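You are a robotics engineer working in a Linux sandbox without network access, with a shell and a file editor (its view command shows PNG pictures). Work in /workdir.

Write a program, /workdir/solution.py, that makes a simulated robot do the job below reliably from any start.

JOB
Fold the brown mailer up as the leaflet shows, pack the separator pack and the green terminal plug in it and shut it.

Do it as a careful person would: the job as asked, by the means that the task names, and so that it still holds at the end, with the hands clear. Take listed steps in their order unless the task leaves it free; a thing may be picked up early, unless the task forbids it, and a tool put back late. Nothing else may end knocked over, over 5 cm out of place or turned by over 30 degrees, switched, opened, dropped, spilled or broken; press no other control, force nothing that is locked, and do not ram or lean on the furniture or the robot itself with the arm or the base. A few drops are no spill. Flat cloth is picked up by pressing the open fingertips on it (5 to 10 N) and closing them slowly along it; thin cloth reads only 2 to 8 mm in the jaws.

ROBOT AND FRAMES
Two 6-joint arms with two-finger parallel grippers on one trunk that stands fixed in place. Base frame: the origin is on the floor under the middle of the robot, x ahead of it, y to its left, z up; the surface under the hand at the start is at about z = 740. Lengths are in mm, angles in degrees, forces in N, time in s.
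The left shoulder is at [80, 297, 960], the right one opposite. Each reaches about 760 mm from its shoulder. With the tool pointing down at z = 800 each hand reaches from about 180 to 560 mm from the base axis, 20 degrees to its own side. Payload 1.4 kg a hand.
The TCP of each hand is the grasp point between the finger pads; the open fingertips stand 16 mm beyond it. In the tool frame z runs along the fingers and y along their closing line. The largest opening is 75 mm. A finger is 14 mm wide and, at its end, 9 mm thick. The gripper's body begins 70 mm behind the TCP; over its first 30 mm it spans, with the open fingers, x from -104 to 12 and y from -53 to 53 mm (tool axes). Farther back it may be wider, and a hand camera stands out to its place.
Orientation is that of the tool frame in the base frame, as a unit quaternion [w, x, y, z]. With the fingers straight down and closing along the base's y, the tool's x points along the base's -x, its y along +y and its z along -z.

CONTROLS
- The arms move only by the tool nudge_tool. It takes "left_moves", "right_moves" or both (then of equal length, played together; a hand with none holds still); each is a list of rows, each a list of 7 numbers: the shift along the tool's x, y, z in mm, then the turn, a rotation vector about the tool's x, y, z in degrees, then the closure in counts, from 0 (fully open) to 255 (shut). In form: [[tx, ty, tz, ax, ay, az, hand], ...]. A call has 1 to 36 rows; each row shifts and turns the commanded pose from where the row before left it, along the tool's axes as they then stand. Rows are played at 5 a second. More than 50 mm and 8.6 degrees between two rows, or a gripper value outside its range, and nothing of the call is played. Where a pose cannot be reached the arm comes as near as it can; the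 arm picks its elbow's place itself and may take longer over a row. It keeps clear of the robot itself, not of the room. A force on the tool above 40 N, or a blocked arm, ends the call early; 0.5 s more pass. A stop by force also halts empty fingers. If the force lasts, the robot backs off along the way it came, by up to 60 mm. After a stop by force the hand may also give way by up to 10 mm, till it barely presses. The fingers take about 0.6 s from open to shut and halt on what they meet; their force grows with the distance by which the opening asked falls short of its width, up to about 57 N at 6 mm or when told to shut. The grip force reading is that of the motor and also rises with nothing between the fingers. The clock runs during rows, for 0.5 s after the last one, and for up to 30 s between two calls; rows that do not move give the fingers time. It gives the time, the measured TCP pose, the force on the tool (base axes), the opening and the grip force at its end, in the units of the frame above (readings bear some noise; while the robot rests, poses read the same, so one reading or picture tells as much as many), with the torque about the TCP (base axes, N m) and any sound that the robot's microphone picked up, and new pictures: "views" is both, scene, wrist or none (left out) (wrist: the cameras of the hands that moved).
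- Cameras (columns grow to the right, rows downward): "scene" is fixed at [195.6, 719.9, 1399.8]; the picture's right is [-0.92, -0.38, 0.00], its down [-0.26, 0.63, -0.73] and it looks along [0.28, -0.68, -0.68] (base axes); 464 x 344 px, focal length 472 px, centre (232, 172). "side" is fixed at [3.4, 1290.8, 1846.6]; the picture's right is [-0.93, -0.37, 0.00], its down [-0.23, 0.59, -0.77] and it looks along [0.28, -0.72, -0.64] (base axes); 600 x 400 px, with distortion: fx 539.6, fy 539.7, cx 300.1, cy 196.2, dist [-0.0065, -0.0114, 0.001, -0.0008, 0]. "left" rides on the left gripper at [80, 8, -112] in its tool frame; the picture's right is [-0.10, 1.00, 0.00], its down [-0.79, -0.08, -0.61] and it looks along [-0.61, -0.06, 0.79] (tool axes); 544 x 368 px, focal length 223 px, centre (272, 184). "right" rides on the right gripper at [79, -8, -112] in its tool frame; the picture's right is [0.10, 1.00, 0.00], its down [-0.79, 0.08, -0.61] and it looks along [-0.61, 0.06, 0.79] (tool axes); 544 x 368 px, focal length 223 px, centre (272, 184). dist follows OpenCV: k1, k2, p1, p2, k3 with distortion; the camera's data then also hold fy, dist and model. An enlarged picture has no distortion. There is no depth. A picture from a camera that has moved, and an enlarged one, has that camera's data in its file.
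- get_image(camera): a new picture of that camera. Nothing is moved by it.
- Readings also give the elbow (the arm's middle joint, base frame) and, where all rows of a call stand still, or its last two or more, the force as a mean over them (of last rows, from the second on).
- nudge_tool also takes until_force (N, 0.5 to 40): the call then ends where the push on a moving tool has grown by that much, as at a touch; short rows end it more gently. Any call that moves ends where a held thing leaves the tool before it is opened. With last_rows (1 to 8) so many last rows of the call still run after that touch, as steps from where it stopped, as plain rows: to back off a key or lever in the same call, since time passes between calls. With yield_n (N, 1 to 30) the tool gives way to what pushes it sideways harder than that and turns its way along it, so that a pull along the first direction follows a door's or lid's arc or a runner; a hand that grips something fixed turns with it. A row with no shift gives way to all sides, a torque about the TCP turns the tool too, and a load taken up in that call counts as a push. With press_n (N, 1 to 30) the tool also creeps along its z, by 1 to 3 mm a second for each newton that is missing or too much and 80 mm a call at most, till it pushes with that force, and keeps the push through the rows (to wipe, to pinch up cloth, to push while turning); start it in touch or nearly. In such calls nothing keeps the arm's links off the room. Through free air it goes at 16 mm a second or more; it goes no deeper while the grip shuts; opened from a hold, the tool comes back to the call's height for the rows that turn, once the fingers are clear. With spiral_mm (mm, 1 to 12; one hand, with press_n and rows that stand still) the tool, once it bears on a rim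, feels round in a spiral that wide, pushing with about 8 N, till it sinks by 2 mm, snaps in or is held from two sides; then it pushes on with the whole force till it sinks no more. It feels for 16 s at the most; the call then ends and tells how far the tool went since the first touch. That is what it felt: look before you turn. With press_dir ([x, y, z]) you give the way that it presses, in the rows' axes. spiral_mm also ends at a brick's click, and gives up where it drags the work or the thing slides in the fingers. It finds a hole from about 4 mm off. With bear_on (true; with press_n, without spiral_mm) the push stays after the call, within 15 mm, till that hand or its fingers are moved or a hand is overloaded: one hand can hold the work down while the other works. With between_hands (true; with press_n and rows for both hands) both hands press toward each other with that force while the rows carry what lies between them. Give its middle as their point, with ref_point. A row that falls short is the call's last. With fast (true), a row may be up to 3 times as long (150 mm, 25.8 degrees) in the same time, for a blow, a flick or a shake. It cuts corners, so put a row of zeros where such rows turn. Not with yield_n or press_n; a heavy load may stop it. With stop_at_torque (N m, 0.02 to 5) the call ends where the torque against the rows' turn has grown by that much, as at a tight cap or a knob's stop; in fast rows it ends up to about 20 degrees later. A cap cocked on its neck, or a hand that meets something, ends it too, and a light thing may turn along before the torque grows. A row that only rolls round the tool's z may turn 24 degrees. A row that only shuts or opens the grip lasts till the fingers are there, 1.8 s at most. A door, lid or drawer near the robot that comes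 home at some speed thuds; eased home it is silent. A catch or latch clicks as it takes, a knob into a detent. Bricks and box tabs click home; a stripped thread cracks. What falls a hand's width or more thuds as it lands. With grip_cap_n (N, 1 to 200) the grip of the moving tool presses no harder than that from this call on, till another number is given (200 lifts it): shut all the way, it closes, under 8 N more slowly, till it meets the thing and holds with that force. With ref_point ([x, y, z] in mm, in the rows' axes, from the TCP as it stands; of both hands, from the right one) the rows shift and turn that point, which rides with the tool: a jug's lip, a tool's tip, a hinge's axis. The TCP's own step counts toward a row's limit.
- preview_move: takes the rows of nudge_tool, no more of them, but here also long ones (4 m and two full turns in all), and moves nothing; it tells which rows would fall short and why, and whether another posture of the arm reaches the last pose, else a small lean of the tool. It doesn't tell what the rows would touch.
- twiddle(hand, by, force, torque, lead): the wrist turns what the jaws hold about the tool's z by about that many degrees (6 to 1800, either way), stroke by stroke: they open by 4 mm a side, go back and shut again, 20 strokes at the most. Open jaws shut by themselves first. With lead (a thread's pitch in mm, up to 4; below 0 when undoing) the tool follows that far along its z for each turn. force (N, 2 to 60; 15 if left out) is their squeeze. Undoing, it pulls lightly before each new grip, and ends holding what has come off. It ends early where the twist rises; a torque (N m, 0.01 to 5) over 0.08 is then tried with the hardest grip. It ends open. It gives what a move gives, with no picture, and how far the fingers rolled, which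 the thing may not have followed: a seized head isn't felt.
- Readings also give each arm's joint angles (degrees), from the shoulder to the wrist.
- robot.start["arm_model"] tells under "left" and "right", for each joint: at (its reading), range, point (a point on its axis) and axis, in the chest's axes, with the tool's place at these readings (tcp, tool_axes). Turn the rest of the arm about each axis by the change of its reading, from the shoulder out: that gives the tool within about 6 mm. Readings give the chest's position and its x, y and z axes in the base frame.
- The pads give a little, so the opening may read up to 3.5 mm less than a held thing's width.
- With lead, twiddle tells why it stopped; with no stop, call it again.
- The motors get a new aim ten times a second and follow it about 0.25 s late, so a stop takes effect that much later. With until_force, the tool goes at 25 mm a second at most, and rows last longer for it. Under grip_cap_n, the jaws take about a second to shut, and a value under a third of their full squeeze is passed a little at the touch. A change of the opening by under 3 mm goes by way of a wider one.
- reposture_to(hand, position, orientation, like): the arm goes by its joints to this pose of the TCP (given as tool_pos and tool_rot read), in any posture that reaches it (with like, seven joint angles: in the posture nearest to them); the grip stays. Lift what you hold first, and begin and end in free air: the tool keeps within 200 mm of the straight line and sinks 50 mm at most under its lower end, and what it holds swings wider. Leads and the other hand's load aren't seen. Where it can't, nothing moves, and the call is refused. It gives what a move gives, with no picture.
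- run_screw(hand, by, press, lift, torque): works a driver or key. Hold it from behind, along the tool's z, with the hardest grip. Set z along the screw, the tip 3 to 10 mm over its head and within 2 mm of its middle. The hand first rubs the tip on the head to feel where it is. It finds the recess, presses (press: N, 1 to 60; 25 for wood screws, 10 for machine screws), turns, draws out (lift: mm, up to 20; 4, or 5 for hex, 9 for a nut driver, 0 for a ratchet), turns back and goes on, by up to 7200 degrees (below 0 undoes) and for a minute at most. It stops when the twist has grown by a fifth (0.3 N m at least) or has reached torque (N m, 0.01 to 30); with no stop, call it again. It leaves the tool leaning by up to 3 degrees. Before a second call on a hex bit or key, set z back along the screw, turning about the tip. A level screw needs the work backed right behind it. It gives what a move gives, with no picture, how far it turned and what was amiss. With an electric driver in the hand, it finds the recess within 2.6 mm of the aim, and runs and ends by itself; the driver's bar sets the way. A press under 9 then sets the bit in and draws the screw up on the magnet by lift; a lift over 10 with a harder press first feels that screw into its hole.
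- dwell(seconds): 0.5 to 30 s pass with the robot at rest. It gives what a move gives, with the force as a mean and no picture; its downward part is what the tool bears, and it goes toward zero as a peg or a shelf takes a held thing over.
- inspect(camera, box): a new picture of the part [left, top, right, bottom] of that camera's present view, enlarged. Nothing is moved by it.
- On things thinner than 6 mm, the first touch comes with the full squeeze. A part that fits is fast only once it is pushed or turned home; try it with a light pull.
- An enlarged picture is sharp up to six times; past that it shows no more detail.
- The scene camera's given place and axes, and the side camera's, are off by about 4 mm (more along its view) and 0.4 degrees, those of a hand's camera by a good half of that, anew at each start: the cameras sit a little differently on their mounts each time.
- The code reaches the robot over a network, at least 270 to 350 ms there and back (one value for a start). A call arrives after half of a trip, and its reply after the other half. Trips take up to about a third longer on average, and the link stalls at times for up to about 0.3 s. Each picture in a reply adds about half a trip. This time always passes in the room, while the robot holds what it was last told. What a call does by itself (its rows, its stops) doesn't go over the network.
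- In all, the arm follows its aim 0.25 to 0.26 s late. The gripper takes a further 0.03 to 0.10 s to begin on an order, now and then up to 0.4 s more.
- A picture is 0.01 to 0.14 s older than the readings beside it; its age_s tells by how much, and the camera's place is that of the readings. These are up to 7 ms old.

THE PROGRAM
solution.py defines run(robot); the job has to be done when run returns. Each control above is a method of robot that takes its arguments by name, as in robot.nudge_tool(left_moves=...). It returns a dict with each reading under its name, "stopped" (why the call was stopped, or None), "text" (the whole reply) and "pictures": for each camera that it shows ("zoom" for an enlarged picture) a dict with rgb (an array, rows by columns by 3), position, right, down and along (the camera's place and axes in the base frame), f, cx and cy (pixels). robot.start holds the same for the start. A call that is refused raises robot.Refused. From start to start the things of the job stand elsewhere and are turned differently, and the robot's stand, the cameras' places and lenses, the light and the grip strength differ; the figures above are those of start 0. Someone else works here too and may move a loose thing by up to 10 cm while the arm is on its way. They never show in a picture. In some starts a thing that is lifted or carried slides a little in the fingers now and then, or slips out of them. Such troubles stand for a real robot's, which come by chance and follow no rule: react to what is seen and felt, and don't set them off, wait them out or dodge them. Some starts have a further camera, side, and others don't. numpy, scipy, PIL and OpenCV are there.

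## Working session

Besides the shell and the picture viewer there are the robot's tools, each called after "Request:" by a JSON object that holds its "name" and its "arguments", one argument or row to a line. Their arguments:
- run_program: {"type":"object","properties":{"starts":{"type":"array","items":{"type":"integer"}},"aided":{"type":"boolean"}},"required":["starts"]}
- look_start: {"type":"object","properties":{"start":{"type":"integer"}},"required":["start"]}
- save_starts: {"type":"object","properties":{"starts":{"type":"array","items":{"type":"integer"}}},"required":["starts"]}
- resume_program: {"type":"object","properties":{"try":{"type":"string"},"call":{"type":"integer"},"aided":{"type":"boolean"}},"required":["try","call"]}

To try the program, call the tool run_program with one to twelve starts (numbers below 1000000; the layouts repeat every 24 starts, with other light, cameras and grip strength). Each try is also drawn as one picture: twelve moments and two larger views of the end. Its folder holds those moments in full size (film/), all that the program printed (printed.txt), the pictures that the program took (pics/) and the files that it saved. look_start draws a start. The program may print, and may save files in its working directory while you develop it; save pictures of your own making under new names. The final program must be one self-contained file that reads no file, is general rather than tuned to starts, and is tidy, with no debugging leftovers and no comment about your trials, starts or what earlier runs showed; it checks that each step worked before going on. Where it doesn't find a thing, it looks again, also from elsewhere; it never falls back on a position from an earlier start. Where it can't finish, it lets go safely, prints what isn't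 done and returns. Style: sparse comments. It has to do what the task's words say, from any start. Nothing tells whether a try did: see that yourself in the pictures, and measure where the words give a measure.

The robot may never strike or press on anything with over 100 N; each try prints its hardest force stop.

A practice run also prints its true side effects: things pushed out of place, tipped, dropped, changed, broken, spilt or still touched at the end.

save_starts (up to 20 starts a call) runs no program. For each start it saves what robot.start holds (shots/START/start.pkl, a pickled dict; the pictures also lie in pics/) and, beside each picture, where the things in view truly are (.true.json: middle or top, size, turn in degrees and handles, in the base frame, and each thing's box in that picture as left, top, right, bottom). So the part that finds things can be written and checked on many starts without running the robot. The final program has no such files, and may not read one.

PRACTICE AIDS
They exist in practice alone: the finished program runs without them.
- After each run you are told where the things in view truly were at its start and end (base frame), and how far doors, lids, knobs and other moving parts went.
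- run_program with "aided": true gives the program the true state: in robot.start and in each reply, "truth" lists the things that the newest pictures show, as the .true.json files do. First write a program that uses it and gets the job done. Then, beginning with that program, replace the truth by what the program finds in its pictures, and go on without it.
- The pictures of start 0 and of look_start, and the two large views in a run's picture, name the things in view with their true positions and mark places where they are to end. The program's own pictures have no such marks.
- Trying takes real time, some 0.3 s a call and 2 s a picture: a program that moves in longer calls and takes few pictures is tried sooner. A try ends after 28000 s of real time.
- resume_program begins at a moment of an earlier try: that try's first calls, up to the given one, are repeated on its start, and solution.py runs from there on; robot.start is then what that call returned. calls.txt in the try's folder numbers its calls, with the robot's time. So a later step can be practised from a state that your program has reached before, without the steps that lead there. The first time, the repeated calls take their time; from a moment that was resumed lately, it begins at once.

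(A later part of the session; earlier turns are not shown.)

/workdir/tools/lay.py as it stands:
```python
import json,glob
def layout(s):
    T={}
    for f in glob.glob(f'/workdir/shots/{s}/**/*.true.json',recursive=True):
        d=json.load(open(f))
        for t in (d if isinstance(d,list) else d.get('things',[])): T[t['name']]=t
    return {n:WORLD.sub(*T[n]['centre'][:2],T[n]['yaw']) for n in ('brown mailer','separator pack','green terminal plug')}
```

```bash
cd /workdir; wc -l src/*.py; cat src/e_job.py
```

```text
  388 src/a_base.py
   46 src/b_box.py
  309 src/c_vision.py
   76 src/c_wpush.py
   63 src/c_xitems.py
   70 src/d_skills.py
  744 src/e_job.py
 1696 total

# ---------------------------------------------------------------- the job

SURVEY = ((190, 0, 130, 270, 10, None), (140, 60, 80, 270, 30, None), (140, -10, 70, 270, 25, 0), (125, 20, 70, 240, 0, None),
          (130, 0, 70, 305, 0, None), (155, 30, 140, 0, 0, None), (130, -60, 80, 0, 25, None), (155, 60, 90, 22, 10, 0),
          (200, 110, 120, 315, 30, None))
VANTAGES = ((240, 20, 200, 270, 5), (330, 110, 200, 270, 10), (280, 70, 190, 350, 5), (300, 70, 190, 195, 5), (165, 20, 200, 300, 20))
FLAT_SPOT = WORLD.sub(312, 0, -90)
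TURN_SPOT = WORLD.sub(314, -5, -118)
PASS_SPOT = WORLD.sub(347, -15, -135)
CREASE_SPOT = WORLD.sub(388, -25, -135)
BEND_SPOT = WORLD.sub(355, 35, -45)
PACK_SPOT = WORLD.sub(395, 0, -90)
TUCK_SPOT = WORLD.sub(475, -80, -38)
WORK_SPOT = WORLD.sub(425, 0, -90)
EAR_SPOT = (21, 22)
LOCKING_GRIPS = ((10, -4, 16), (7, -3, 20), (10, -4, 23), (13, -7, 23), (7, -5, 23), (10, -6, 23), (7, -1, 23), (13, -8, 23))
NONE = np.zeros(3)


class Job:
    def __init__(self, robot):
        self.robot, self.arms = robot, Arms(robot)
        self.box, self.angles, self.places = None, {}, {}

    def views(self, *hands):
        return [View(self.robot.get_image(camera=h)["pictures"][h], self.arms[h]) for h in hands]

    def overview(self):
        return self.views(*HANDS) + [View(self.robot.get_image(camera="scene")["pictures"]["scene"])]

    def look(self, *hands, scan={}, free=(), least=35):
        """Updates the mailer's pose; hinges in scan are sought over a range of angles, free ones near their last."""
        views = self.views(*hands)
        fit = fit_mailer(views, self.box, self.angles, scan, free)
        if fit.bare > 0.13 or fit.share < 0.53 or fit.count < 2 * least:
            again = fit_mailer(views, seek(self.overview(), self.box, self.angles), self.angles, scan, free)
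            self.note("DOUBT", fit[:3], again[:3])
            fit = max(fit, again, key=lambda f: f.count * (1 - f.bare))
        if fit.bare > 0.33 or fit.count < least:
            raise Trouble("the mailer does not look as it should")
        self.box, self.angles = fit.box, fit.angles
        return fit.count, fit.share

    def survey(self):
        """Finds the blank and the items, and learns the arms' errors from many views of the blank."""
        pictures = self.robot.start["pictures"]
        views = [View(pictures["scene"])] + [View(pictures[h], self.arms[h]) for h in HANDS]
        for _ in range(3):
            stand = WORLD.sub(350, np.clip(find_blank(views)[0].origin[1], -60, 80), -90)
            views = []
            for x, y, z, *attitude in SURVEY:
                self.arms.move({h: [Aim(stand.side(h)(x, y, z), stand.side(h).tool(*attitude), OPEN)] for h in HANDS},
                               step=35, turn=7, swing=True, wait=2)
                views += self.views(*HANDS)
            self.box, seen = calibrate(self.arms, views, find_blank(views)[0])
            self.note("survey", seen)
            if min(seen.values()) >= 7:
                break
        if min(seen.values()) < 4:
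            raise Trouble("the blank was not seen clearly")
        self.places = {item: find_item(views, item, most=4) for item in ITEMS}

    def locate(self, item):
        """Where an item lies; if that is not known, it is sought from one place after another."""
        for x, y, z, *attitude in 2 * VANTAGES:
            if self.places[item]:
                return self.places[item]
            self.arms.move({h: [Aim(FLAT_SPOT.side(h)(x, y, z), FLAT_SPOT.side(h).tool(*attitude), OPEN, NONE)] for h in HANDS},
                           step=35, swing=True, wait=2)
            self.places[item] = find_item(self.overview(), item, most=5)
        raise Trouble(f"the {item.name} is nowhere to be seen")

    def pick(self, item):
        """Grips an item, looking again on the way down; gives the hand, and whether its grip suits packing."""
        arms = self.arms
        for _ in range(8):
            hand = "left" if self.locate(item).origin[1] > 0 else "right"
            R, square = plan_grasp(arms[hand], item, self.places[item])
            self.aside(OTHER[hand], out=300)
            for height, most in ((100, 35), (36, 12)):
                before = self.places[item]
                arms.go(hand, Aim(before(0, 0, height), R, OPEN, NONE), step=35, swing=height > 50, wait=2, grip_cap_n=200)
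                place = self.places[item] = find_item(self.views(hand), item, most=4)
                self.note(item.name, place and (before.local(place.origin), azimuth(place.R[:, 0] @ before.R)))
                turn = place and wrap(2 * azimuth(place.R[:, 0] @ before.R)) / 2
                if not place or np.linalg.norm(place.origin - before.origin) > most or abs(turn) > 8:
                    break
                R = rz(turn) @ R
            else:
                with suppress(Stopped):
                    arms.go(hand, Aim(place(0, 0, 28), R), wait=1)
                    arms.settle(hand)
                    arms.go(hand, Aim(place(0, 0, GRASP_HEIGHT)), step=8, wait=1)
                    arms.settle(hand, tries=2)
                    arms.go(hand, Aim(grip=SHUT), wait=9, grip_cap_n=30)
                    self.note("gripped", arms[hand].width, place.local(arms[hand].pose()[0]))
                    if arms[hand].width > 14:
                        return hand, square
                arms.go(hand, Aim(grip=OPEN), wait=2, grip_cap_n=200)
            if height < 50:
                self.rise(hand)
        raise Trouble(f"the {item.name} could not be picked up")

    def put_down(self, hand, p):
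        arms = self.arms
        arms.go(hand, Aim(p + 18 * UP), wait=1)
        arms.settle(hand, tries=2)
        arms.go(hand, Aim(p), step=6, wait=2)
        arms.go(hand, Aim(grip=gap(arms[hand].width + 12)), wait=2, grip_cap_n=200)
        arms.go(hand, Aim(p + 15 * UP), Aim(p + 85 * UP))

    def set_aside(self, item, hand):
        """Carries a held item, just over the table, to where it is out of the way and easy to grip."""
        arm, side = self.arms[hand], -SIDE[hand]
        at, heading = planar(self.box)
        spot = WORLD.sub(390, side * np.clip((side * (at + heading * BLANK_HULL).imag).max() + 90, 390, 480))
        self.arms.go(hand, Aim(arm.aim.p + 16 * UP), Aim(spot(0, 0, GRASP_HEIGHT + 18), rz(180 - azimuth(arm.aim.R[:, 0])) @ arm.aim.R))
        self.put_down(hand, spot(0, 0, GRASP_HEIGHT))
        self.arms.go(hand, Aim(grip=OPEN), wait=2)
        self.places[item] = find_item(self.views(hand), item, most=4)

    def put_in(self, item, hand):
        arms, side = self.arms, self.box.side(hand)
        arms.go(hand, Aim(arms[hand].aim.p + 16 * UP), Aim(side(220, -25, 30), self.box.tool(270, PACKING_LEAN)), wait=2)
        self.look(hand, free=["back wall", "lid"])
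        arms.go(hand, Aim(self.box.side(hand)(170, -25, 92)), Aim(self.box(item.spot, -15, 92)), Aim(self.box(item.spot, 0, 85)), wait=1)
        arms.settle(hand, tries=2)
        self.put_down(hand, self.box(item.spot, 0, GRASP_HEIGHT + CARD))
        arms.go(hand, Aim(self.box(item.spot, -45, 200), self.box.tool(270, 15), OPEN), wait=2)
        self.look(hand, free=["back wall", "lid"])
        self.places[item] = find_item(self.views(hand), item, CARD, 4)
        arms.go(hand, Aim(side(200, -45, 200)))

    def shift(self, item, packing=False):
        """Takes an item into the mailer or aside; one that slips on the way is looked for anew."""
        hand, square = self.pick(item)
        try:
            (self.put_in if packing and square else self.set_aside)(item, hand)
        except Stopped:
            self.release(hand)
            self.places[item] = find_item(self.views(hand), item, most=4)

    def is_clear(self, item):
        place = self.locate(item).origin
        at, heading = planar(self.box)
        near = np.abs(at + heading * BLANK_HULL - complex(*place[:2])).min()
        return abs(place[1]) > 340 and near > 70 and abs(self.box.local(place)[0]) > 200

    def is_packed(self, item):
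        place = self.locate(item)
        x, y, _ = self.box.local(place.origin + corners(item.length, item.width) @ place.R.T).T
        self.note(item.name, x.min().round(), x.max().round(), y.min().round(), y.max().round())
        return np.abs(x).max() < HALF_WIDTH and np.abs(y).max() < HALF_DEPTH + 10

    def clear_table(self):
        for item in ITEMS:
            for _ in range(4):
                if self.is_clear(item):
                    break
                self.shift(item)
                if abs(self.locate(item).origin[1]) > 360:
                    break

    def pack(self):
        for item in ITEMS:
            for _ in range(6):
                self.shift(item, packing=True)
                if self.is_packed(item):
                    break
            else:
                raise Trouble(f"the {item.name} is not in the mailer")

    def release(self, hand):
        """Opens a hand a little and draws it back the way its fingers point."""
        arm = self.arms[hand]
        p, R = arm.pose()
        self.arms.go(hand, Aim(p, R, gap(arm.width + 14), NONE), wait=3, grip_cap_n=200, slippery=True)
        self.arms.go(hand, Aim(p - 50 * R[:, 2] + 40 * UP), wait=2)

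    def aside(self, *hands, out=200):
        sides = {h: FLAT_SPOT.side(h) for h in hands}
        self.arms.move({h: [Aim(s(out, 10, 125), s.tool(310, 20), force=NONE)] for h, s in sides.items()}, step=35, swing=True)

    def find_flat(self, *hands):
        views = self.views(*hands)
        box, _, count, share = track(views, self.box, self.angles, reaches=(30, 20, 12, 6, 4, 3), spread=40)
        if count < 60 or share < 0.7:
            self.aside(*HANDS)
            views = self.views(*HANDS)
            box, _, count, share = track(views, find_blank(views)[0], self.angles, reaches=(14, 8, 5, 3))
        self.box = box
        return count, share

    def shove(self, hand, shove):
        """One stroke of a fingertip against the blank's edge; none if the blank has moved meanwhile."""
        arms, start, path = self.arms, shove.place + 11 * shove.out, shove.shifts + shove.turns * shove.place
        first, last = (np.linalg.norm((self.box(p.real, p.imag, 0) - FOOT[hand])[:2]) for p in (start, path[-1]))

        def at(place, z, force=NONE):
            p = self.box(place.real, place.imag, z)
            return Aim(p, reaching(hand, p, -15 if last > first + 5 else 0), SHUT, force)

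        def tip():
            return complex(*self.box.local(arms[hand].pose()[0])[:2])
        arms.go(hand, at(start, 70), step=35, swing=True, wait=2)
        before = self.box
        self.find_flat(hand)
        if np.linalg.norm(self.box.origin - before.origin) > 20 or arms[hand].aim.p[2] > TABLE + 80:
            return
        arms.go(hand, at(start, 8), wait=1)
        arms.settle(hand, tries=1)
        arms.go(hand, *[at(p, -1, -1.5 * UP) for p in (start, *path)], step=10, wait=2)
        lag = path[-1] - tip()
        if 3 < abs(lag) < 30:
            arms.go(hand, at(path[-1] + 0.9 * lag, 0, -UP), step=8, wait=2)
        self.note(hand[0], np.round(shove.place), np.round(path[-1]), round(last - first), self.box.local(arms[hand].pose()[0]), arms[hand].force @ self.box.R)
        back = tip() + 4 * shove.out * shove.turns[-1]
        arms.go(hand, at(back, 8), at(back, 110), wait=2)
        self.box = self.box.sub(shove.shifts[-1].real, shove.shifts[-1].imag, np.degrees(np.angle(shove.turns[-1])))

    def slide(self):
        """Pushes the blank to where both hands can work on it."""
        used, failed = None, []
        for _ in range(24):
            off = FLAT_SPOT.local(self.box.origin)
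            if abs(off[0]) < 14 and -12 < off[1] < 6 and abs(azimuth(self.box.R[:, 0] @ FLAT_SPOT.R)) < 4:
                return self.aside(*HANDS)
            shove, hand = plan_shove(self.box, FLAT_SPOT, [planar(p)[0] for p in self.places.values() if p], failed)
            if hand != used:
                self.aside(OTHER[hand], out=320)
            try:
                self.shove(hand, shove)
                used, failed = hand, []
            except Trouble as trouble:
                self.note(trouble)
                failed.append(shove.place)
                self.rise(hand)
                self.aside(hand)
            self.find_flat(hand)
        raise Trouble("the blank could not be slid into place")

    def pry(self, hand, name, along, lean, enough):
        """Pinches a flat flap's edge and rocks the hand until the crease keeps the edge off the table."""
        arms = self.arms
        for attempt in range(14):
            def over(*args, **options):
                return astride(*hinge_of(self.box, hand, name, along + (0, 5, -5)[attempt % 3]), 270, lean, *args, **options)
            arms.go(hand, over(z=40), swing=not attempt, wait=2, grip_cap_n=200)
            self.look(hand, scan={name: (0, 40)})
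            if self.angles[name] > enough:
                return
            rocked, share = -1.5, (0.5, 0.4, 0.6)[attempt % 3]
            try:
                arms.go(hand, over(z=15), over(z=9), over(z=5), step=15, wait=1)
                arms.settle(hand, tries=1)
                arms.go(hand, over(press=20, share=share), wait=1)
                arms.go(hand, over(70, grip=SHUT, press=20, share=share), wait=4, grip_cap_n=13)
                width = arms[hand].width
                if width > hinge_of(self.box, hand, name)[1]:
                    rocked = 30
                    arms.go(hand, *[over(width - 0.07 * a, a, grip=SHUT, press=18) for a in between(0, rocked, 6)])
                self.note(width)
            except Stopped as e:
                self.note(e)
                rocked = min(rocked, 15)
            arms.go(hand, *[over(75, rocked, press=6)] * 2, over(75, rocked, z=25), grip_cap_n=200)
        raise Trouble(f"the {name} could not be lifted")

    def hold(self, hand, out, along, attitude, width=60, press=15, flat=False):
        """Pins the card with the fingertips; a flat blank is checked first and, if it has moved, slid back."""
        for _ in range(4):
            before, side = self.box, self.box.side(hand)
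            self.arms.go(hand, Aim(side(out, along, 90), side.tool(*attitude), gap(width)), swing=True, wait=2 * flat)
            if flat:
                self.find_flat(hand)
            if np.linalg.norm(self.box.origin - before.origin) < 15 and abs(azimuth(self.box.R[:, 0] @ before.R)) < 6:
                break
            self.slide()
        side = self.box.side(hand)
        self.arms.go(hand, *[Aim(side(out, along, z)) for z in (18, 11, 6)], Aim(side(out, along, 3), force=-press * UP), wait=1)

    def rise(self, hand, height=70):
        self.arms.go(hand, Aim(self.arms[hand].aim.p + 5 * UP, force=NONE), Aim(self.arms[hand].aim.p + height * UP))

    def crease(self, hand, name, along, angle):
< truncated lines 296-439 >
...r")})
        if "click" not in arms.heard and not self.stays_up(hand):
            raise Trouble(f"the tabs of the {hand} wall did not go home")

    def stays_up(self, hand):
        """Whether a rolled side stands when it is let go."""
        name = hand + " outer wall"
        self.leave_side(hand)
        self.watch(hand)
        self.look(hand, scan={name: (30, 95)})
        self.arms.go(hand, self.straddle(hand, 95, 24), swing=True)
        standing, self.angles[name] = self.angles[name] > 84, 90
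        return standing

    def straddle(self, hand, z, width, lean=45):
        side = self.box.side(hand)
        return Aim(side(83.3, lean - 25, z), side.tool(270, lean), gap(width), NONE, NONE)

    def clamp_side(self, hand):
        self.arms.go(hand, self.straddle(hand, 30, 24), wait=1)
        self.arms.go(hand, Aim(grip=SHUT), wait=3)
        self.arms.go(hand, Aim(force=-13 * UP), wait=1)

    def leave_back_ear(self):
        self.arms.go("left", Aim(force=NONE), Aim(grip=gap(24)), wait=1)
        self.arms.go("left", on_back_ear(self.box, "left", 88, 40, (22, 24), 85))
        self.watch("left")
        self.look("left", free=["back wall", "lid", "left back ear", "front wall"])

    def carry(self, hand, goal):
        """Slides the mailer to a spot with the hand that holds it."""
        start, (p, R) = self.box, self.arms[hand].pose()
        aim = self.arms[hand].aim
        spot = np.r_[start.local(p)[:2], aim.p[2] - TABLE]
        frames = [blend(start, goal, t) for t in np.linspace(0, 1, 8)[1:]]
        self.arms.go(hand, *[Aim(f(*spot), f.R @ start.R.T @ aim.R, force=-2 * UP) for f in frames], wait=1)
        self.arms.settle(hand)
        self.box = goal

    def leave_side(self, hand):
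        self.arms.go(hand, Aim(force=NONE), Aim(grip=gap(24)), wait=1, slippery=True)
        self.arms.go(hand, self.straddle(hand, 95, 24))

    def clamp_lid(self, hand):
        """Pinches the lid from above, across the tuck's crease."""
        arms = self.arms
        arms.go(hand, on_lid(self.box, hand, self.angles, spot=(108, 236))._replace(grip=gap(50)), swing=True, wait=2)
        self.look(*HANDS, free=["back wall", "lid", "tuck flap"])
        arms.go(hand, *[on_lid(self.box, hand, self.angles, spot=spot) for spot in ((100, 236), (60, 226), (40, 203))], step=15, wait=1)
        arms.settle(hand)
        arms.go(hand, Aim(grip=SHUT), wait=3)
        arms.go(hand, Aim(force=-5 * UP), wait=1)
        self.note("clamped")

    def leave_lid(self, hand):
        self.arms.go(hand, Aim(grip=gap(40), force=NONE), wait=2)
        self.arms.go(hand, *[on_lid(self.box, hand, self.angles, spot=spot) for spot in ((60, 228), (108, 238))])

    def fold_wing(self, hand):
        arms, side, name = self.arms, self.box.side(hand), hand + " lid wing"

        def behind(a, up=0, off=6):
            t = min(a / 100, 1)
            wing = unfold(side, {**self.angles, "right lid wing": a})["right lid wing"]
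            return Aim(wing(77.8 + 39, 178 + up, -off), side.tool(270, 22 + 20 * t, 345 - 60 * t), SHUT)
        for attempt in range(3):
            start = max(self.angles.get(name, 0) - 15, 0)
            arms.go(hand, behind(start, 50, 20), swing=True)
            arms.go(hand, behind(start, off=20), wait=1)
            arms.go(hand, *map(behind, between(start, 174 + 5 * attempt)), wait=1)
            arms.insist(hand, 6)
            arms.dwell(5 + 10 * attempt)
            self.note("over")
            arms.go(hand, *map(behind, between(165, 70)), behind(60, off=20), wait=1)
            self.watch_lid(hand)
            self.look(hand, scan={name: (0, 120)}, free=["lid"])
            if self.angles[name] > 87:
                return
        raise Trouble(f"the {name} did not stay folded")

    def watch_lid(self, hand):
        side = self.box.side(hand)
        self.arms.go(hand, Aim(side(170, -50, 190), side.tool(300, 45), OPEN, NONE), step=35, swing=True, wait=2)

    def watch_front(self):
        self.arms.go("right", Aim(self.box(90, -185, 165), self.box.tool(295, 45), OPEN, NONE), step=35, swing=True, wait=2)

    def clamp_corner(self):
        """The right hand clamps its wall near the front, so that the mailer can neither slide nor tip."""
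        arms = self.arms
        arms.go("right", Aim(self.box(83.3, -60, 110), self.box.tool(270, 50), gap(36)), Aim(self.box(83.3, -17, 84)), wait=1)
        arms.settle("right", tries=2)
        arms.go("right", Aim(self.box(83.3, -17, 44)), step=8, wait=2)
        arms.go("right", Aim(grip=SHUT), wait=3)
        arms.go("right", Aim(force=-8 * UP), wait=1)
        self.note("corner", self.box.local(arms["right"].pose()[0]))

    def turn_tuck(self):
        """Creases the tuck by turning it in the fingers, then draws the lid half down by it."""
        arms = self.arms

        def on(lid, tuck, press=0, out=0):
            return on_lid(self.box, "left", posed(self.angles, lid, tuck), out, "tuck flap", (30, 242))._replace(force=-press * UP)
        seen, lid = (self.lid_tilt(), self.angles["tuck flap"]), -4
        arms.go("left", on(*seen, out=70)._replace(grip=gap(44)), on(*seen, out=25), wait=1)
        arms.go("left", on(*seen), on(lid, 0)._replace(grip=gap(30)), step=12, wait=1)
        self.clamp_corner()
        arms.settle("left")
        arms.go("left", Aim(grip=SHUT), wait=3)
        most = next((a for a in range(102, 70, -3) if arms.reaches("left", on(lid, a + 1, 4))), 70)
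        arms.go("left", *[on(lid, a, 3) for a in between(0, most, 6)], wait=1)
        arms.dwell(15)
        self.note("turned", most)
        arms.go("left", *[on(lid, a, 3) for a in between(most, 55, 6)], wait=1)
        self.release("right")
        self.watch_front()
        self.note("unclamped")
        most = next((a for a in range(56, 35, -3) if arms.reaches("left", on(a + 1, 40, 2))), 35)
        arms.go("left", *[on(a, 55 - 15 * a / most, np.clip(4 - a / 10, 1, 3)) for a in between(lid, most, 5)], wait=1)
        arms.dwell(15)
        self.note("lowered", most)
        arms.go("left", on(most - 12, 47), on(25, 53), Aim(), Aim(grip=gap(44)), step=12, wait=2)
        arms.go("left", on(25, 53, out=75))
        self.angles = posed(self.angles, 25, 53)
        self.note("free")
        arms.go("left", Aim(self.box(-140, -50, 215)))

    def bend_tuck(self):
        self.carry("left", TUCK_SPOT)
        self.leave_lid("left")
        self.watch_front()
        self.look(*HANDS, free=["back wall", "lid", "tuck flap"])
        for _ in range(3):
            self.turn_tuck()
            self.look_at_lid()
            if self.angles["tuck flap"] > 33:
                return
        raise Trouble("the tuck did not stay folded")

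    def lid_tilt(self):
        return self.angles["lid"] + self.angles["back wall"] - 90

    def tuck_tip(self):
        return self.box.local(unfold(self.box, self.angles)["tuck flap"](0, 272, 0))

    def look_at_lid(self):
        self.arms.go("left", Aim(self.box(-130, 0, 225), self.box.tool(180, 40), OPEN, NONE), swing=True, wait=2)
        self.watch_front()
        _, share = self.look(*HANDS, scan={"lid": (0, 100), "tuck flap": (0, 100)}, free=["back wall"], least=160)
        if self.lid_tilt() > 80:
            # The edges of a lid that is nearly shut are easily mixed up with the walls'.
            seen, self.angles = (self.box, self.angles), posed({**self.angles, "back wall": 86}, 90, 85)
            if self.look(*HANDS, free=["back wall", "lid"])[1] < share:
                self.box, self.angles = seen

    def steer(self, lid, tuck):
        """Moves the fingertip on the tuck by as much as the seen angles are off the wanted ones."""
        arms, wanted = self.arms, posed(self.angles, lid, tuck)
        shift = on_tuck(self.box, wanted).p - on_tuck(self.box, self.angles).p
        arms.go("right", Aim(arms["right"].pose()[0] + shift, force=None), step=5, wait=1)
        for hand in HANDS:
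            arms.insist(hand)
        self.angles = wanted
        self.look("right", scan={name: (wanted[name] - 15, wanted[name] + 15) for name in ("lid", "tuck flap")})
        self.note(lid, tuck, self.tuck_tip(), arms["left"].aim.force @ self.box.R, arms["right"].aim.force @ self.box.R)

    def tuck_in(self, pressing):
        """One fingertip backs the mailer; the other bends the tuck and steers it in behind the front wall."""
        arms = self.arms
        arms.go("left", Aim(self.box(-70, 100, 150), self.box.tool(180, 42, 150), SHUT), Aim(self.box(4, 82, 50)), wait=1)
        arms.go("left", Aim(self.box(4, 58, 48)), step=6, wait=1)
        arms.settle("left")
        self.look(*HANDS, free=["back wall", "lid", "tuck flap"])
        arms.go("right", on_tuck(self.box, self.angles, 35), on_tuck(self.box, self.angles, 5), wait=1)
        arms.settle("right")
        arms.go("right", on_tuck(self.box, self.angles), wait=1)
        lid = max(self.lid_tilt() + 2, 44)
        self.steer(lid, self.angles["tuck flap"] + 10)
        self.steer(lid, 88)
        for _ in range(4):
            self.steer(lid + 2, 110)
            if self.tuck_tip()[1] > -47:
                self.steer(62, 109)
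                self.steer(72, 101)
                if pressing:
                    return self.press_home()
                break
        arms.move({"right": [on_tuck(self.box, self.angles, 12), Aim(self.box(0, -80, 120), force=NONE)], "left": [Aim(force=NONE)]}, step=6, wait=2)
        arms.go("left", Aim(self.box(-10, 85, 60)), Aim(self.box(-90, 90, 170)))

    def press_home(self):
        """While one fingertip holds the tuck through the notch, the other comes round and presses the lid down."""
        arms = self.arms
        arms.move({"right": [Aim(arms["right"].pose()[0], force=self.box.R @ [0, 2, -6])], "left": [Aim(force=NONE)]}, wait=2)
        self.note("held")
        arms.go("left", Aim(self.box(0, 78, 54)), Aim(self.box(-12, 72, 125), self.box.tool(180, 42, 135)), Aim(self.box(-25, 15, 112)), wait=1)
        self.look("right", scan={"lid": (45, 95)})
        self.note("round")
        if self.lid_tilt() > 66:
            arms.go("left", Aim(self.box(-25, 15, 80)), Aim(self.box(-25, 15, 69), force=-3 * UP), step=6, wait=2)
            self.note("pressed")
        arms.go("right", Aim(force=NONE), Aim(self.box(0, -75, 70)), Aim(self.box(0, -100, 110)), step=8, wait=2)
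        self.note("right off")
        arms.go("left", Aim(force=NONE), Aim(self.box(-25, 15, 80)), Aim(self.box(-90, 30, 190)))

    def press_flush(self, inset):
        """Presses the lid with one fingertip till the other lands on the side wall's top."""
        arms, x = self.arms, 74 - inset
        arms.go("right", Aim(self.box(x, -25, 135), self.box.tool(270, 30), gap(10)), Aim(self.box(x, -25, 95)), wait=1)
        arms.settle("right", tries=2)
        arms.go("right", Aim(self.box(x, -25, 62), force=-6 * UP), step=5, wait=3)
        self.note("flush", self.box.local(arms["right"].pose()[0]))
        self.rise("right", 45)

    def square_up(self):
        """Presses the front and back walls in against their springing."""
        arms, box = self.arms, self.box
        arms.move({"left": [Aim(box(-70, 100, 150), box.tool(180, 42, 150), SHUT), Aim(box(4, 82, 48))],
                   "right": [Aim(box(40, -95, 110), box.tool(270, 42), SHUT), Aim(box(4, -80, 36))]}, wait=1)
        arms.move({"left": [Aim(box(4, 62, 48))], "right": [Aim(box(4, -61, 36))]}, step=6, wait=1)
        arms.move({"left": [Aim(box(4, 56, 48), force=box.R @ [0, -5, 0])], "right": [Aim(box(4, -57, 36), force=box.R @ [0, 5, 0])]}, step=3, wait=2)
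        self.note("squeezed")
        arms.dwell(20)
        arms.move({"left": [Aim(box(4, 62, 48), force=NONE), Aim(box(-10, 85, 60))], "right": [Aim(box(4, -62, 36), force=NONE), Aim(box(4, -85, 48))]}, step=6, wait=1)
        self.note("squared")
        arms.move({"left": [Aim(box(-90, 90, 170))], "right": [Aim(box(30, -120, 130))]})

    def shut(self):
        presses = 0
        for attempt in range(12):
            tucked = self.lid_tilt() > 66
            if tucked:
                self.press_flush(2 * presses)
                self.square_up()
                presses += 1
            else:
                self.tuck_in(pressing=attempt % 3 < 2)
            self.look_at_lid()
            if tucked and self.lid_tilt() > 88:
                return
        raise Trouble("the lid would not stay shut")

    def lay_out(self):
        self.aside(*HANDS)
        self.find_flat(*HANDS)
        self.slide()

    def lift_flaps(self):
        for hand in HANDS:
            self.hold(OTHER[hand], 125, 0, (0, 30), flat=True)
            self.pry(hand, hand + " inner wall", 5, -15, 17)
            self.pry(hand, hand + " back ear", 80, 22, 13)
            self.rise(OTHER[hand])
            self.aside(*HANDS)

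    def crease_back_ears(self):
        for hand in HANDS[::-1]:
            self.hold(OTHER[hand], 48, 5, (0, 20))
            self.crease(hand, hand + " back ear", 84, 178)
            self.rise(OTHER[hand])
            self.aside(*HANDS)

    def raise_walls(self):
        self.tip_back()
        self.raise_front()
        self.turn_front_ear("right", 255, (42, 56), 347)
        self.raise_back()

    def lock_sides(self):
        self.roll_side("right")
        self.clamp_side("right")
        self.leave_back_ear()
        self.turn_front_ear("left", 270, (22, 22), 275)
        self.roll_side("left")
        self.leave_side("left")
        self.watch_lid("left")
        self.look("left", free=["back wall", "lid"])
        self.carry("right", PACK_SPOT)
        self.leave_side("right")
        self.watch_lid("right")
        self.look(*HANDS, free=["back wall", "lid"])

    def fold_wings(self):
        for hand in HANDS:
            self.watch_lid(hand)
        self.clamp_lid("right")
        self.fold_wing("left")
        self.leave_lid("right")
        self.watch_lid("right")
        self.clamp_lid("left")
        self.fold_wing("right")

    def note(self, *a):
        pass


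STAGES = ((Job.survey, "find the mailer"), (Job.clear_table, "make room"), (Job.lay_out, "lay the blank out"),
          (Job.lift_flaps, "lift the flaps' edges"), (Job.crease_back_ears, "crease the back ears"),
          (Job.raise_walls, "raise the front and back walls"), (Job.lock_sides, "roll and lock the sides"),
          (Job.pack, "pack the separator pack and the plug"), (Job.fold_wings, "fold the wings"),
          (Job.bend_tuck, "fold the tuck"), (Job.shut, "shut the lid"))


def run(robot):
    job = Job(robot)
    for i, (stage, _) in enumerate(STAGES):
        try:
            stage(job)
        except (Trouble, robot.Refused) as trouble:
            for hand in HANDS:
                with suppress(Trouble, robot.Refused):
                    job.release(hand)
            print(f"Stopped because {trouble}. Not done:", "; ".join(name for _, name in STAGES[i:]))
            return
    print("The mailer is folded, packed and shut.")
```

```bash
cd /workdir; cat /tmp/e1.py; cat tools/build.py; cat tools/quick.py; cat tools/margins.py
```

```text
import os,sys; os.chdir('/workdir'); sys.argv=['x','1']
src=open('tools/gaps.py').read().split("if __name__")[0]; exec(src)
def look_state(run,n):
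    raw,before,k,after,T=pickle.load(open(f'/workdir/runs/{run}/look{n:03d}.pkl','rb')); return Frame(*after[:2]),after[2]
B,ang=look_state('084_start35',18); c=cal(11); print(B.origin,azimuth(B.R[:,0]))
class P(Dry):
    def nudge_tool(s,**k):
        n=max(len(k.get(h+'_moves',[])) for h in HANDS); out=[]
        for i in range(n):
            for h in HANDS:
                if h+'_moves' in k:
                    r=k[h+'_moves'][i]; p,R,_=s.state[h]; s.state[h]=[p+R@r[:3],R@rot(r[3:6]),r[6]]
            if s.on:
                a={h:Aim(p+R@TIP,R,g) for h,(p,R,g) in s.state.items()}; Cr=cloud('right',a['right'])
                g1=HM.gap(cloud('left',a['left']),Cr); g2=HM.gap(cloud('left',Aim(*forward('left',J.arms['left'].q_aim)[:2],255)),Cr)
                q,m=inverse('right',a['right'].p,a['right'].R)
                out.append(f'{i+1}:{g1[0]:.0f}/{g2[0]:.0f} {g1[1]}-{g1[2]} m{m:.0f}')
        if out: print(' | '.join(out)); print(q)
        return s.reply()
D=P(22); D.on=False; J=Q(D); J.box=B; J.angles=dict(ang)
for h in HANDS: J.arms[h].recalibrate(c[h]['errors'],c[h]['camera_error']); print(h,c[h]['errors'][0])
J.aside(*HANDS); J.arms.go('left',on_front_wall(B,90,0,(-45,23.2))._replace(grip=SHUT),swing=True); J.arms.go('left',Aim(force=-12*UP)); J.watch('right'); D.on=True
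J.turn_front_ear("right", 255, (42, 56), 347)
import glob,re,ast
s=''.join(open(f).read() for f in sorted(glob.glob('/workdir/src/*.py')))
s=s.replace('''
    def note(self, *a):
        pass
''','')
s=''.join(l for l in s.splitlines(True) if not l.strip().startswith('self.note('))
s=re.sub(r'except (\w+) as (\w+):\n((?:(?!\n\n).)*?\n\n)',lambda m:m[0],s,flags=re.S)
tree=ast.parse(s); lines=s.splitlines(True)
for h in ast.walk(tree):
    if isinstance(h,ast.ExceptHandler) and h.name and not any(isinstance(n,ast.Name) and n.id==h.name for n in ast.walk(h)):
        lines[h.lineno-1]=lines[h.lineno-1].replace(f' as {h.name}:',':')
s=''.join(lines); compile(s,'solution.py','exec'); open('/workdir/final.py','w').write(s); print(len(lines),'lines')
import os; os.chdir('/workdir')
src=open('tools/dry.py').read(); exec(src)
import time
# quick kinematic pass without clearance clouds
class Quick(Dry):
    def nudge_tool(s,**k):
        for h in HANDS:
            for r in k.get(h+'_moves',[]):
                assert np.linalg.norm(r[:3])<=50 and np.linalg.norm(r[3:6])<=8.6 and len(k[h+'_moves'])<=36
                p,R,_=s.state[h]; s.state[h]=[p+R@r[:3],R@rot(r[3:6]),r[6]]
        return s.reply()
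class Q(DryJob):
    def find_flat(s,*h): return 200,.9
    def look(s,*h,scan={},free=(),least=0):
        if 'tuck flap' in scan or 'lid' in scan: return 200,.9
        return DryJob.look(s,*h,scan=scan,free=free)
    def views(s,*h): return []
exec(open('tools/lay.py').read())
for st in (2,7,16):
    J=Q(Quick(22)); L=layout(st); J.box=L['brown mailer']; J.places={i:WORLD.sub(390,y) for i,y in zip(ITEMS,(390,-390))}
    J.note=lambda *a: print(*a[:4]) if a and (a[0] in ('l','r') or isinstance(a[0],Exception)) else None
    t=time.time(); J.lay_out(); print(st,time.time()-t)
J.note=lambda *a:None
J.lift_flaps(); J.crease_back_ears(); J.raise_walls(); J.lock_sides()
J.robot.min_width=30; J.angles.update({"lid":0,"tuck flap":0})
find_item=lambda v,item,floor=0,most=0: J.box.sub(item.spot,0,90) if floor else J.places[item]
J.pack(); J.robot.min_width=0; J.fold_wings(); J.bend_tuck(); J.tuck_in(True); J.tuck_in(False); print('ok')
# least joint margin per call site, all layouts, box poses jittered
import os,sys; os.chdir('/workdir'); sys.argv=['x','1']
exec(open('tools/gaps.py').read().split("if __name__")[0])
OUT={}; LAY=[0]; solve0=Arm.solve; cmd0=Arm.commands
def commands(s,steps):
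    st=tuple(f'{f.name}:{f.lineno}' for f in traceback.extract_stack()[:-1] if f.name not in('play','move','go','g','<module>','settle','insist'))[-2:]
    if 'reaches' not in st[-1]:
        for a in steps:
            t,q,m=solve0(s,a); j=np.argmin(np.minimum(q-JOINT_LOW,JOINT_HIGH-q))
            d=OUT.setdefault(st,{}); d[LAY[0]]=min(d.get(LAY[0],(99,)),(round(m),s.name[0]+str(j+1),round(q[j])))
    return cmd0(s,steps)
def soft(s,aim):
    t,q,m=solve0(s,aim); return t,q,(m if sys._getframe(1).f_code.co_name!='commands' else max(m,0))
Arm.commands=commands; Arm.solve=soft
for lay in range(24): LAY[0]=lay; one(lay,['none'])
for k,d in OUT.items():
    v=sorted((x,l) for l,x in d.items())
    if v[0][0][0]<9: print(*k,v[0][0][1:],' '.join(f'{g[0]}@{l}' for g,l in v[:5]),'| med',v[len(v)//2][0][0])
```

```bash
cd /workdir; sed -n 293,442p src/e_job.py
```

```text
            arms.go(hand, *sweep(hinge, length, 10, angle), wait=4)
            back = sweep(hinge, length, angle - 4, 0.55 * angle, 0)
            arms.go(hand, *back, Aim(back[-1].p + 35 * hinge.R[:, 0]), Aim(hinge(length, 10, 100), hinge.tool(270, 15, 0), OPEN), wait=1)
            self.look(hand, scan={name: (0, 120)})
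            if self.angles[name] > 80:
                return
            if self.angles[name] < 13:
                self.pry(hand, name, 80, 22, 13)
        raise Trouble(f"the {name} could not be creased")

    def grip_back_ear(self, hand, slant, spot):
        def on(out):
            wall = self.angles.get("back wall", 0)
            return on_back_ear(self.box, hand, wall, slant - out / 5, spot, out, min(self.angles[hand + " back ear"], 90))
        self.arms.go(hand, on(85)._replace(grip=gap(36)), swing=True, wait=2)
        self.look(hand, free=[hand + " back ear", "back wall"])
        self.arms.go(hand, on(25), on(0), step=15, wait=1)
        self.arms.settle(hand)
        self.arms.go(hand, Aim(grip=SHUT), wait=3)

    def tip_back(self):
        """Creases the back wall by an ear and lays it flat again, which lifts the base and the front wall."""
        arms = self.arms

        def on(wall, slant=33, box=None):
            return on_back_ear(box or blend(PASS_SPOT, CREASE_SPOT, wall / 90), "right", wall, slant, EAR_SPOT)
        self.grip_back_ear("right", 3, EAR_SPOT)
        arms.go("right", *[on(0, 3, blend(a, b, t)) for a, b in ((self.box, TURN_SPOT), (TURN_SPOT, PASS_SPOT)) for t in np.linspace(0, 1, 6)], wait=1)
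        arms.go("right", Aim(grip=gap(16)), Aim(), on(0), wait=1)
        arms.settle("right")
        arms.go("right", Aim(grip=SHUT), wait=3)
        self.note("regripped")
        arms.go("right", *[on(a)._replace(force=-3 * UP) for a in between(0, 90, 6)], wait=1)
        self.note("stroke")
        arms.dwell(20)
        arms.go("right", *map(on, between(84, 0, 6)), Aim(force=NONE), wait=1)
        self.box, self.angles["back wall"] = PASS_SPOT, 47
        self.note("tipped")

    def raise_front(self):
        arms, start, tilt = self.arms, self.box, self.angles["back wall"]
        up = tipped(start, tilt)
        arms.go("left", on_front_wall(up, 0, 75)._replace(grip=gap(65)), swing=True, wait=1)
        self.note("before")
        arms.go("left", on_front_wall(up, 0), step=15, wait=1)
        arms.go("left", Aim(grip=SHUT), wait=3)
        self.note("gripped")
        arms.go("right", Aim(grip=gap(36)), wait=1)
        arms.go("right", on_back_ear(start, "right", 0, 10, EAR_SPOT, 90))
        self.aside("right", out=260)
        arms.go("left", *[on_front_wall(tipped(blend(start, BEND_SPOT, t / 2), tilt * (1 - t)), 90 * t) for t in np.linspace(0, 1, 10)],
                *[on_front_wall(blend(start, BEND_SPOT, t), 90) for t in np.linspace(0.5, 1, 6)], wait=1)
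        arms.go("left", Aim(force=-6 * UP), wait=2)
        self.box, self.angles["front wall"] = BEND_SPOT, 90
        self.box = BEND_SPOT.sub(0, BEND_SPOT.local(arms["left"].pose()[0])[1] + HALF_DEPTH + 1)
        self.watch("right")
        self.look("right", free=["back wall", "front wall"])
        spot = self.box.local(arms["left"].pose()[0])[::2]
        self.note("upright", spot)
        arms.go("left", *[on_front_wall(self.box, a, 0, spot)._replace(force=-3 * UP) for a in between(90, 148, 6)], wait=1)
        self.note("over")
        arms.dwell(30)
        arms.dwell(10)
        arms.go("left", *[on_front_wall(self.box, a, 0, spot) for a in between(140, 90, 6)], Aim(force=-12 * UP), wait=1)
        self.look("right", scan={"back wall": (15, 55)}, free=["front wall"])

    def watch(self, hand):
        side = self.box.side(hand)
        self.arms.go(hand, Aim(side(190, -70, 130), side.tool(290, 25), OPEN, NONE), step=35, swing=True, wait=2)

    def turn_front_ear(self, hand, camera, leans, toward):
        """Sweeps an ear in with a fingertip; the hand leans from the first angle to the second on the way."""
        arms, side, name = self.arms, self.box.side(hand), hand + " front ear"
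        corner = side.sub(83.4, -HALF_DEPTH - 35 * cos(self.angles["front wall"]))

        def behind(a, z=32, off=6):
            return Aim(corner(39 * cos(a) + off * sin(a), 39 * sin(a) - off * cos(a), z),
                       side.tool(camera, np.interp(a, (0, 90), leans), toward), SHUT)
        for attempt in range(3):
            arms.go(hand, behind(0, 90, 18), swing=True)
            arms.go(hand, behind(0, off=18), wait=1)
            arms.go(hand, *map(behind, between(0, 155 + 7 * attempt)), wait=8 + 60 * attempt)
            self.note("over")
            arms.go(hand, *map(behind, between(150, 105)), behind(100, 50), behind(90, 68, 20), behind(80, 75, 55),
                    Aim(side(190, -70, 110), side.tool(290, 25)), Aim(grip=OPEN), wait=2)
            self.look(hand, scan={name: (0, 120)}, free=["front wall"])
            if self.angles[name] > 77:
                return
        raise Trouble(f"the {name} did not stay turned in")

    def raise_back(self):
        arms, spot = self.arms, (22, 24)
        self.hold("right", 122, 0, (255, 40, 345), 0, 6)
        arms.go("left", Aim(force=NONE), Aim(grip=gap(24)), wait=1)
        arms.go("left", on_front_wall(self.box, 90, 90))
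        self.look("left", scan={"back wall": (15, 55)}, free=["front wall"])
        self.grip_back_ear("left", 48, spot)
        self.rise("right")
        self.aside("right", out=260)
        start, wall = self.box, self.angles["back wall"]
        arms.go("left", *[on_back_ear(blend(start, WORK_SPOT, t), "left", wall + (86 - wall) * t, 48, spot) for t in np.linspace(0, 1, 12)], wait=1)
        arms.go("left", on_back_ear(WORK_SPOT, "left", 88, 48, spot, ear=88)._replace(force=-12 * UP), wait=1)
        self.box = WORK_SPOT
        self.angles.update({"back wall": 88, "left back ear": 88})
        self.watch("right")
        self.look("right", free=["back wall", "lid", "right back ear", "front wall", "right front ear"])

    def roll_side(self, hand):
        """Lifts the side with one finger, rolls the inner wall down between both, and presses the tabs home with the palm."""
        arms, side = self.arms, self.box.side(hand)

        def finger(x, z, width, tilt, lean=45, back=0):
            return Aim(side(x, lean - 17 + back, z) + side.R @ ry(tilt)[:, 0] * width / 2, side.tool(270, lean, first=ry(tilt)), gap(width), NONE)

        def pushing(outer, inner, width, tilt, depth):
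            x, _, z = round_hinge(58.2, outer + inner, 6, depth)
            return finger(HALF_WIDTH + 65 * cos(outer) + x, max(65 * sin(outer) + z, 7), width, tilt)
        arms.heard = ""
        arms.go(hand, finger(225, 80, 0, 35), swing=True)
        arms.go(hand, finger(225, 18, 0, 35), finger(225, 7, 0, 35), wait=1)
        arms.go(hand, *[pushing(*a) for a in ((0, 22, 0, 35, 20), (0, 40, 0, 35, 20), (10, 40, 0, 35, 20), (22, 40, 0, 35, 20), (35, 40, 0, 30, 20),
                                               (50, 40, 0, 25, 20), (65, 42, 10, 25, 20), (80, 45, 35, 25, 20), (90, 50, 54, 25, 18))], step=10)
        self.note("up")
        arms.go(hand, pushing(90, 65, 54, 25, 16), pushing(90, 90, 52, 22, 14), finger(44, 48, 44, 14, 50), finger(47, 37, 41, 6, 55),
                finger(48, 33, 40, 3, 57), step=10, wait=1, slippery=True)
        self.note("over")
        arms.settle(hand, tries=2)
        arms.go(hand, finger(59.5, 30, 30, 0, 57), finger(72.5, 27, 18, -3, 57), finger(80, 24, 10, -4, 57, 4), step=8, wait=3, slippery=True)
        self.note("narrow")
        for width, tilt, force in LOCKING_GRIPS:
            high, low = (finger(78 - tilt / 2, z, width, tilt, 57, 5) for z in (19, 11))
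            stroke = [low._replace(force=-8 * UP)] * 5 + [low._replace(force=-force * UP)] * 7 + [high]
            arms.go(hand, *[aim._replace(at=low.R @ [0, 0, -88]) for aim in stroke], step=4, wait=2, slippery=True)
            self.note("pressed", width, force)
            if "click" in arms.heard:
                break
        arms.go(hand, finger(80, 20, 13, -4, 57, 4), finger(72, 32, 24, -2, 55), step=8, wait=2, slippery=True)
        self.angles.update({f"{hand} {name}": 90 for name in ("outer wall", "wall top", "inner wall", "front ear", "back ear")})
        if "click" not in arms.heard and not self.stays_up(hand):
            raise Trouble(f"the tabs of the {hand} wall did not go home")

    def stays_up(self, hand):
        """Whether a rolled side stands when it is let go."""
        name = hand + " outer wall"
        self.leave_side(hand)
        self.watch(hand)
        self.look(hand, scan={name: (30, 95)})
        self.arms.go(hand, self.straddle(hand, 95, 24), swing=True)
        standing, self.angles[name] = self.angles[name] > 84, 90
        return standing
```

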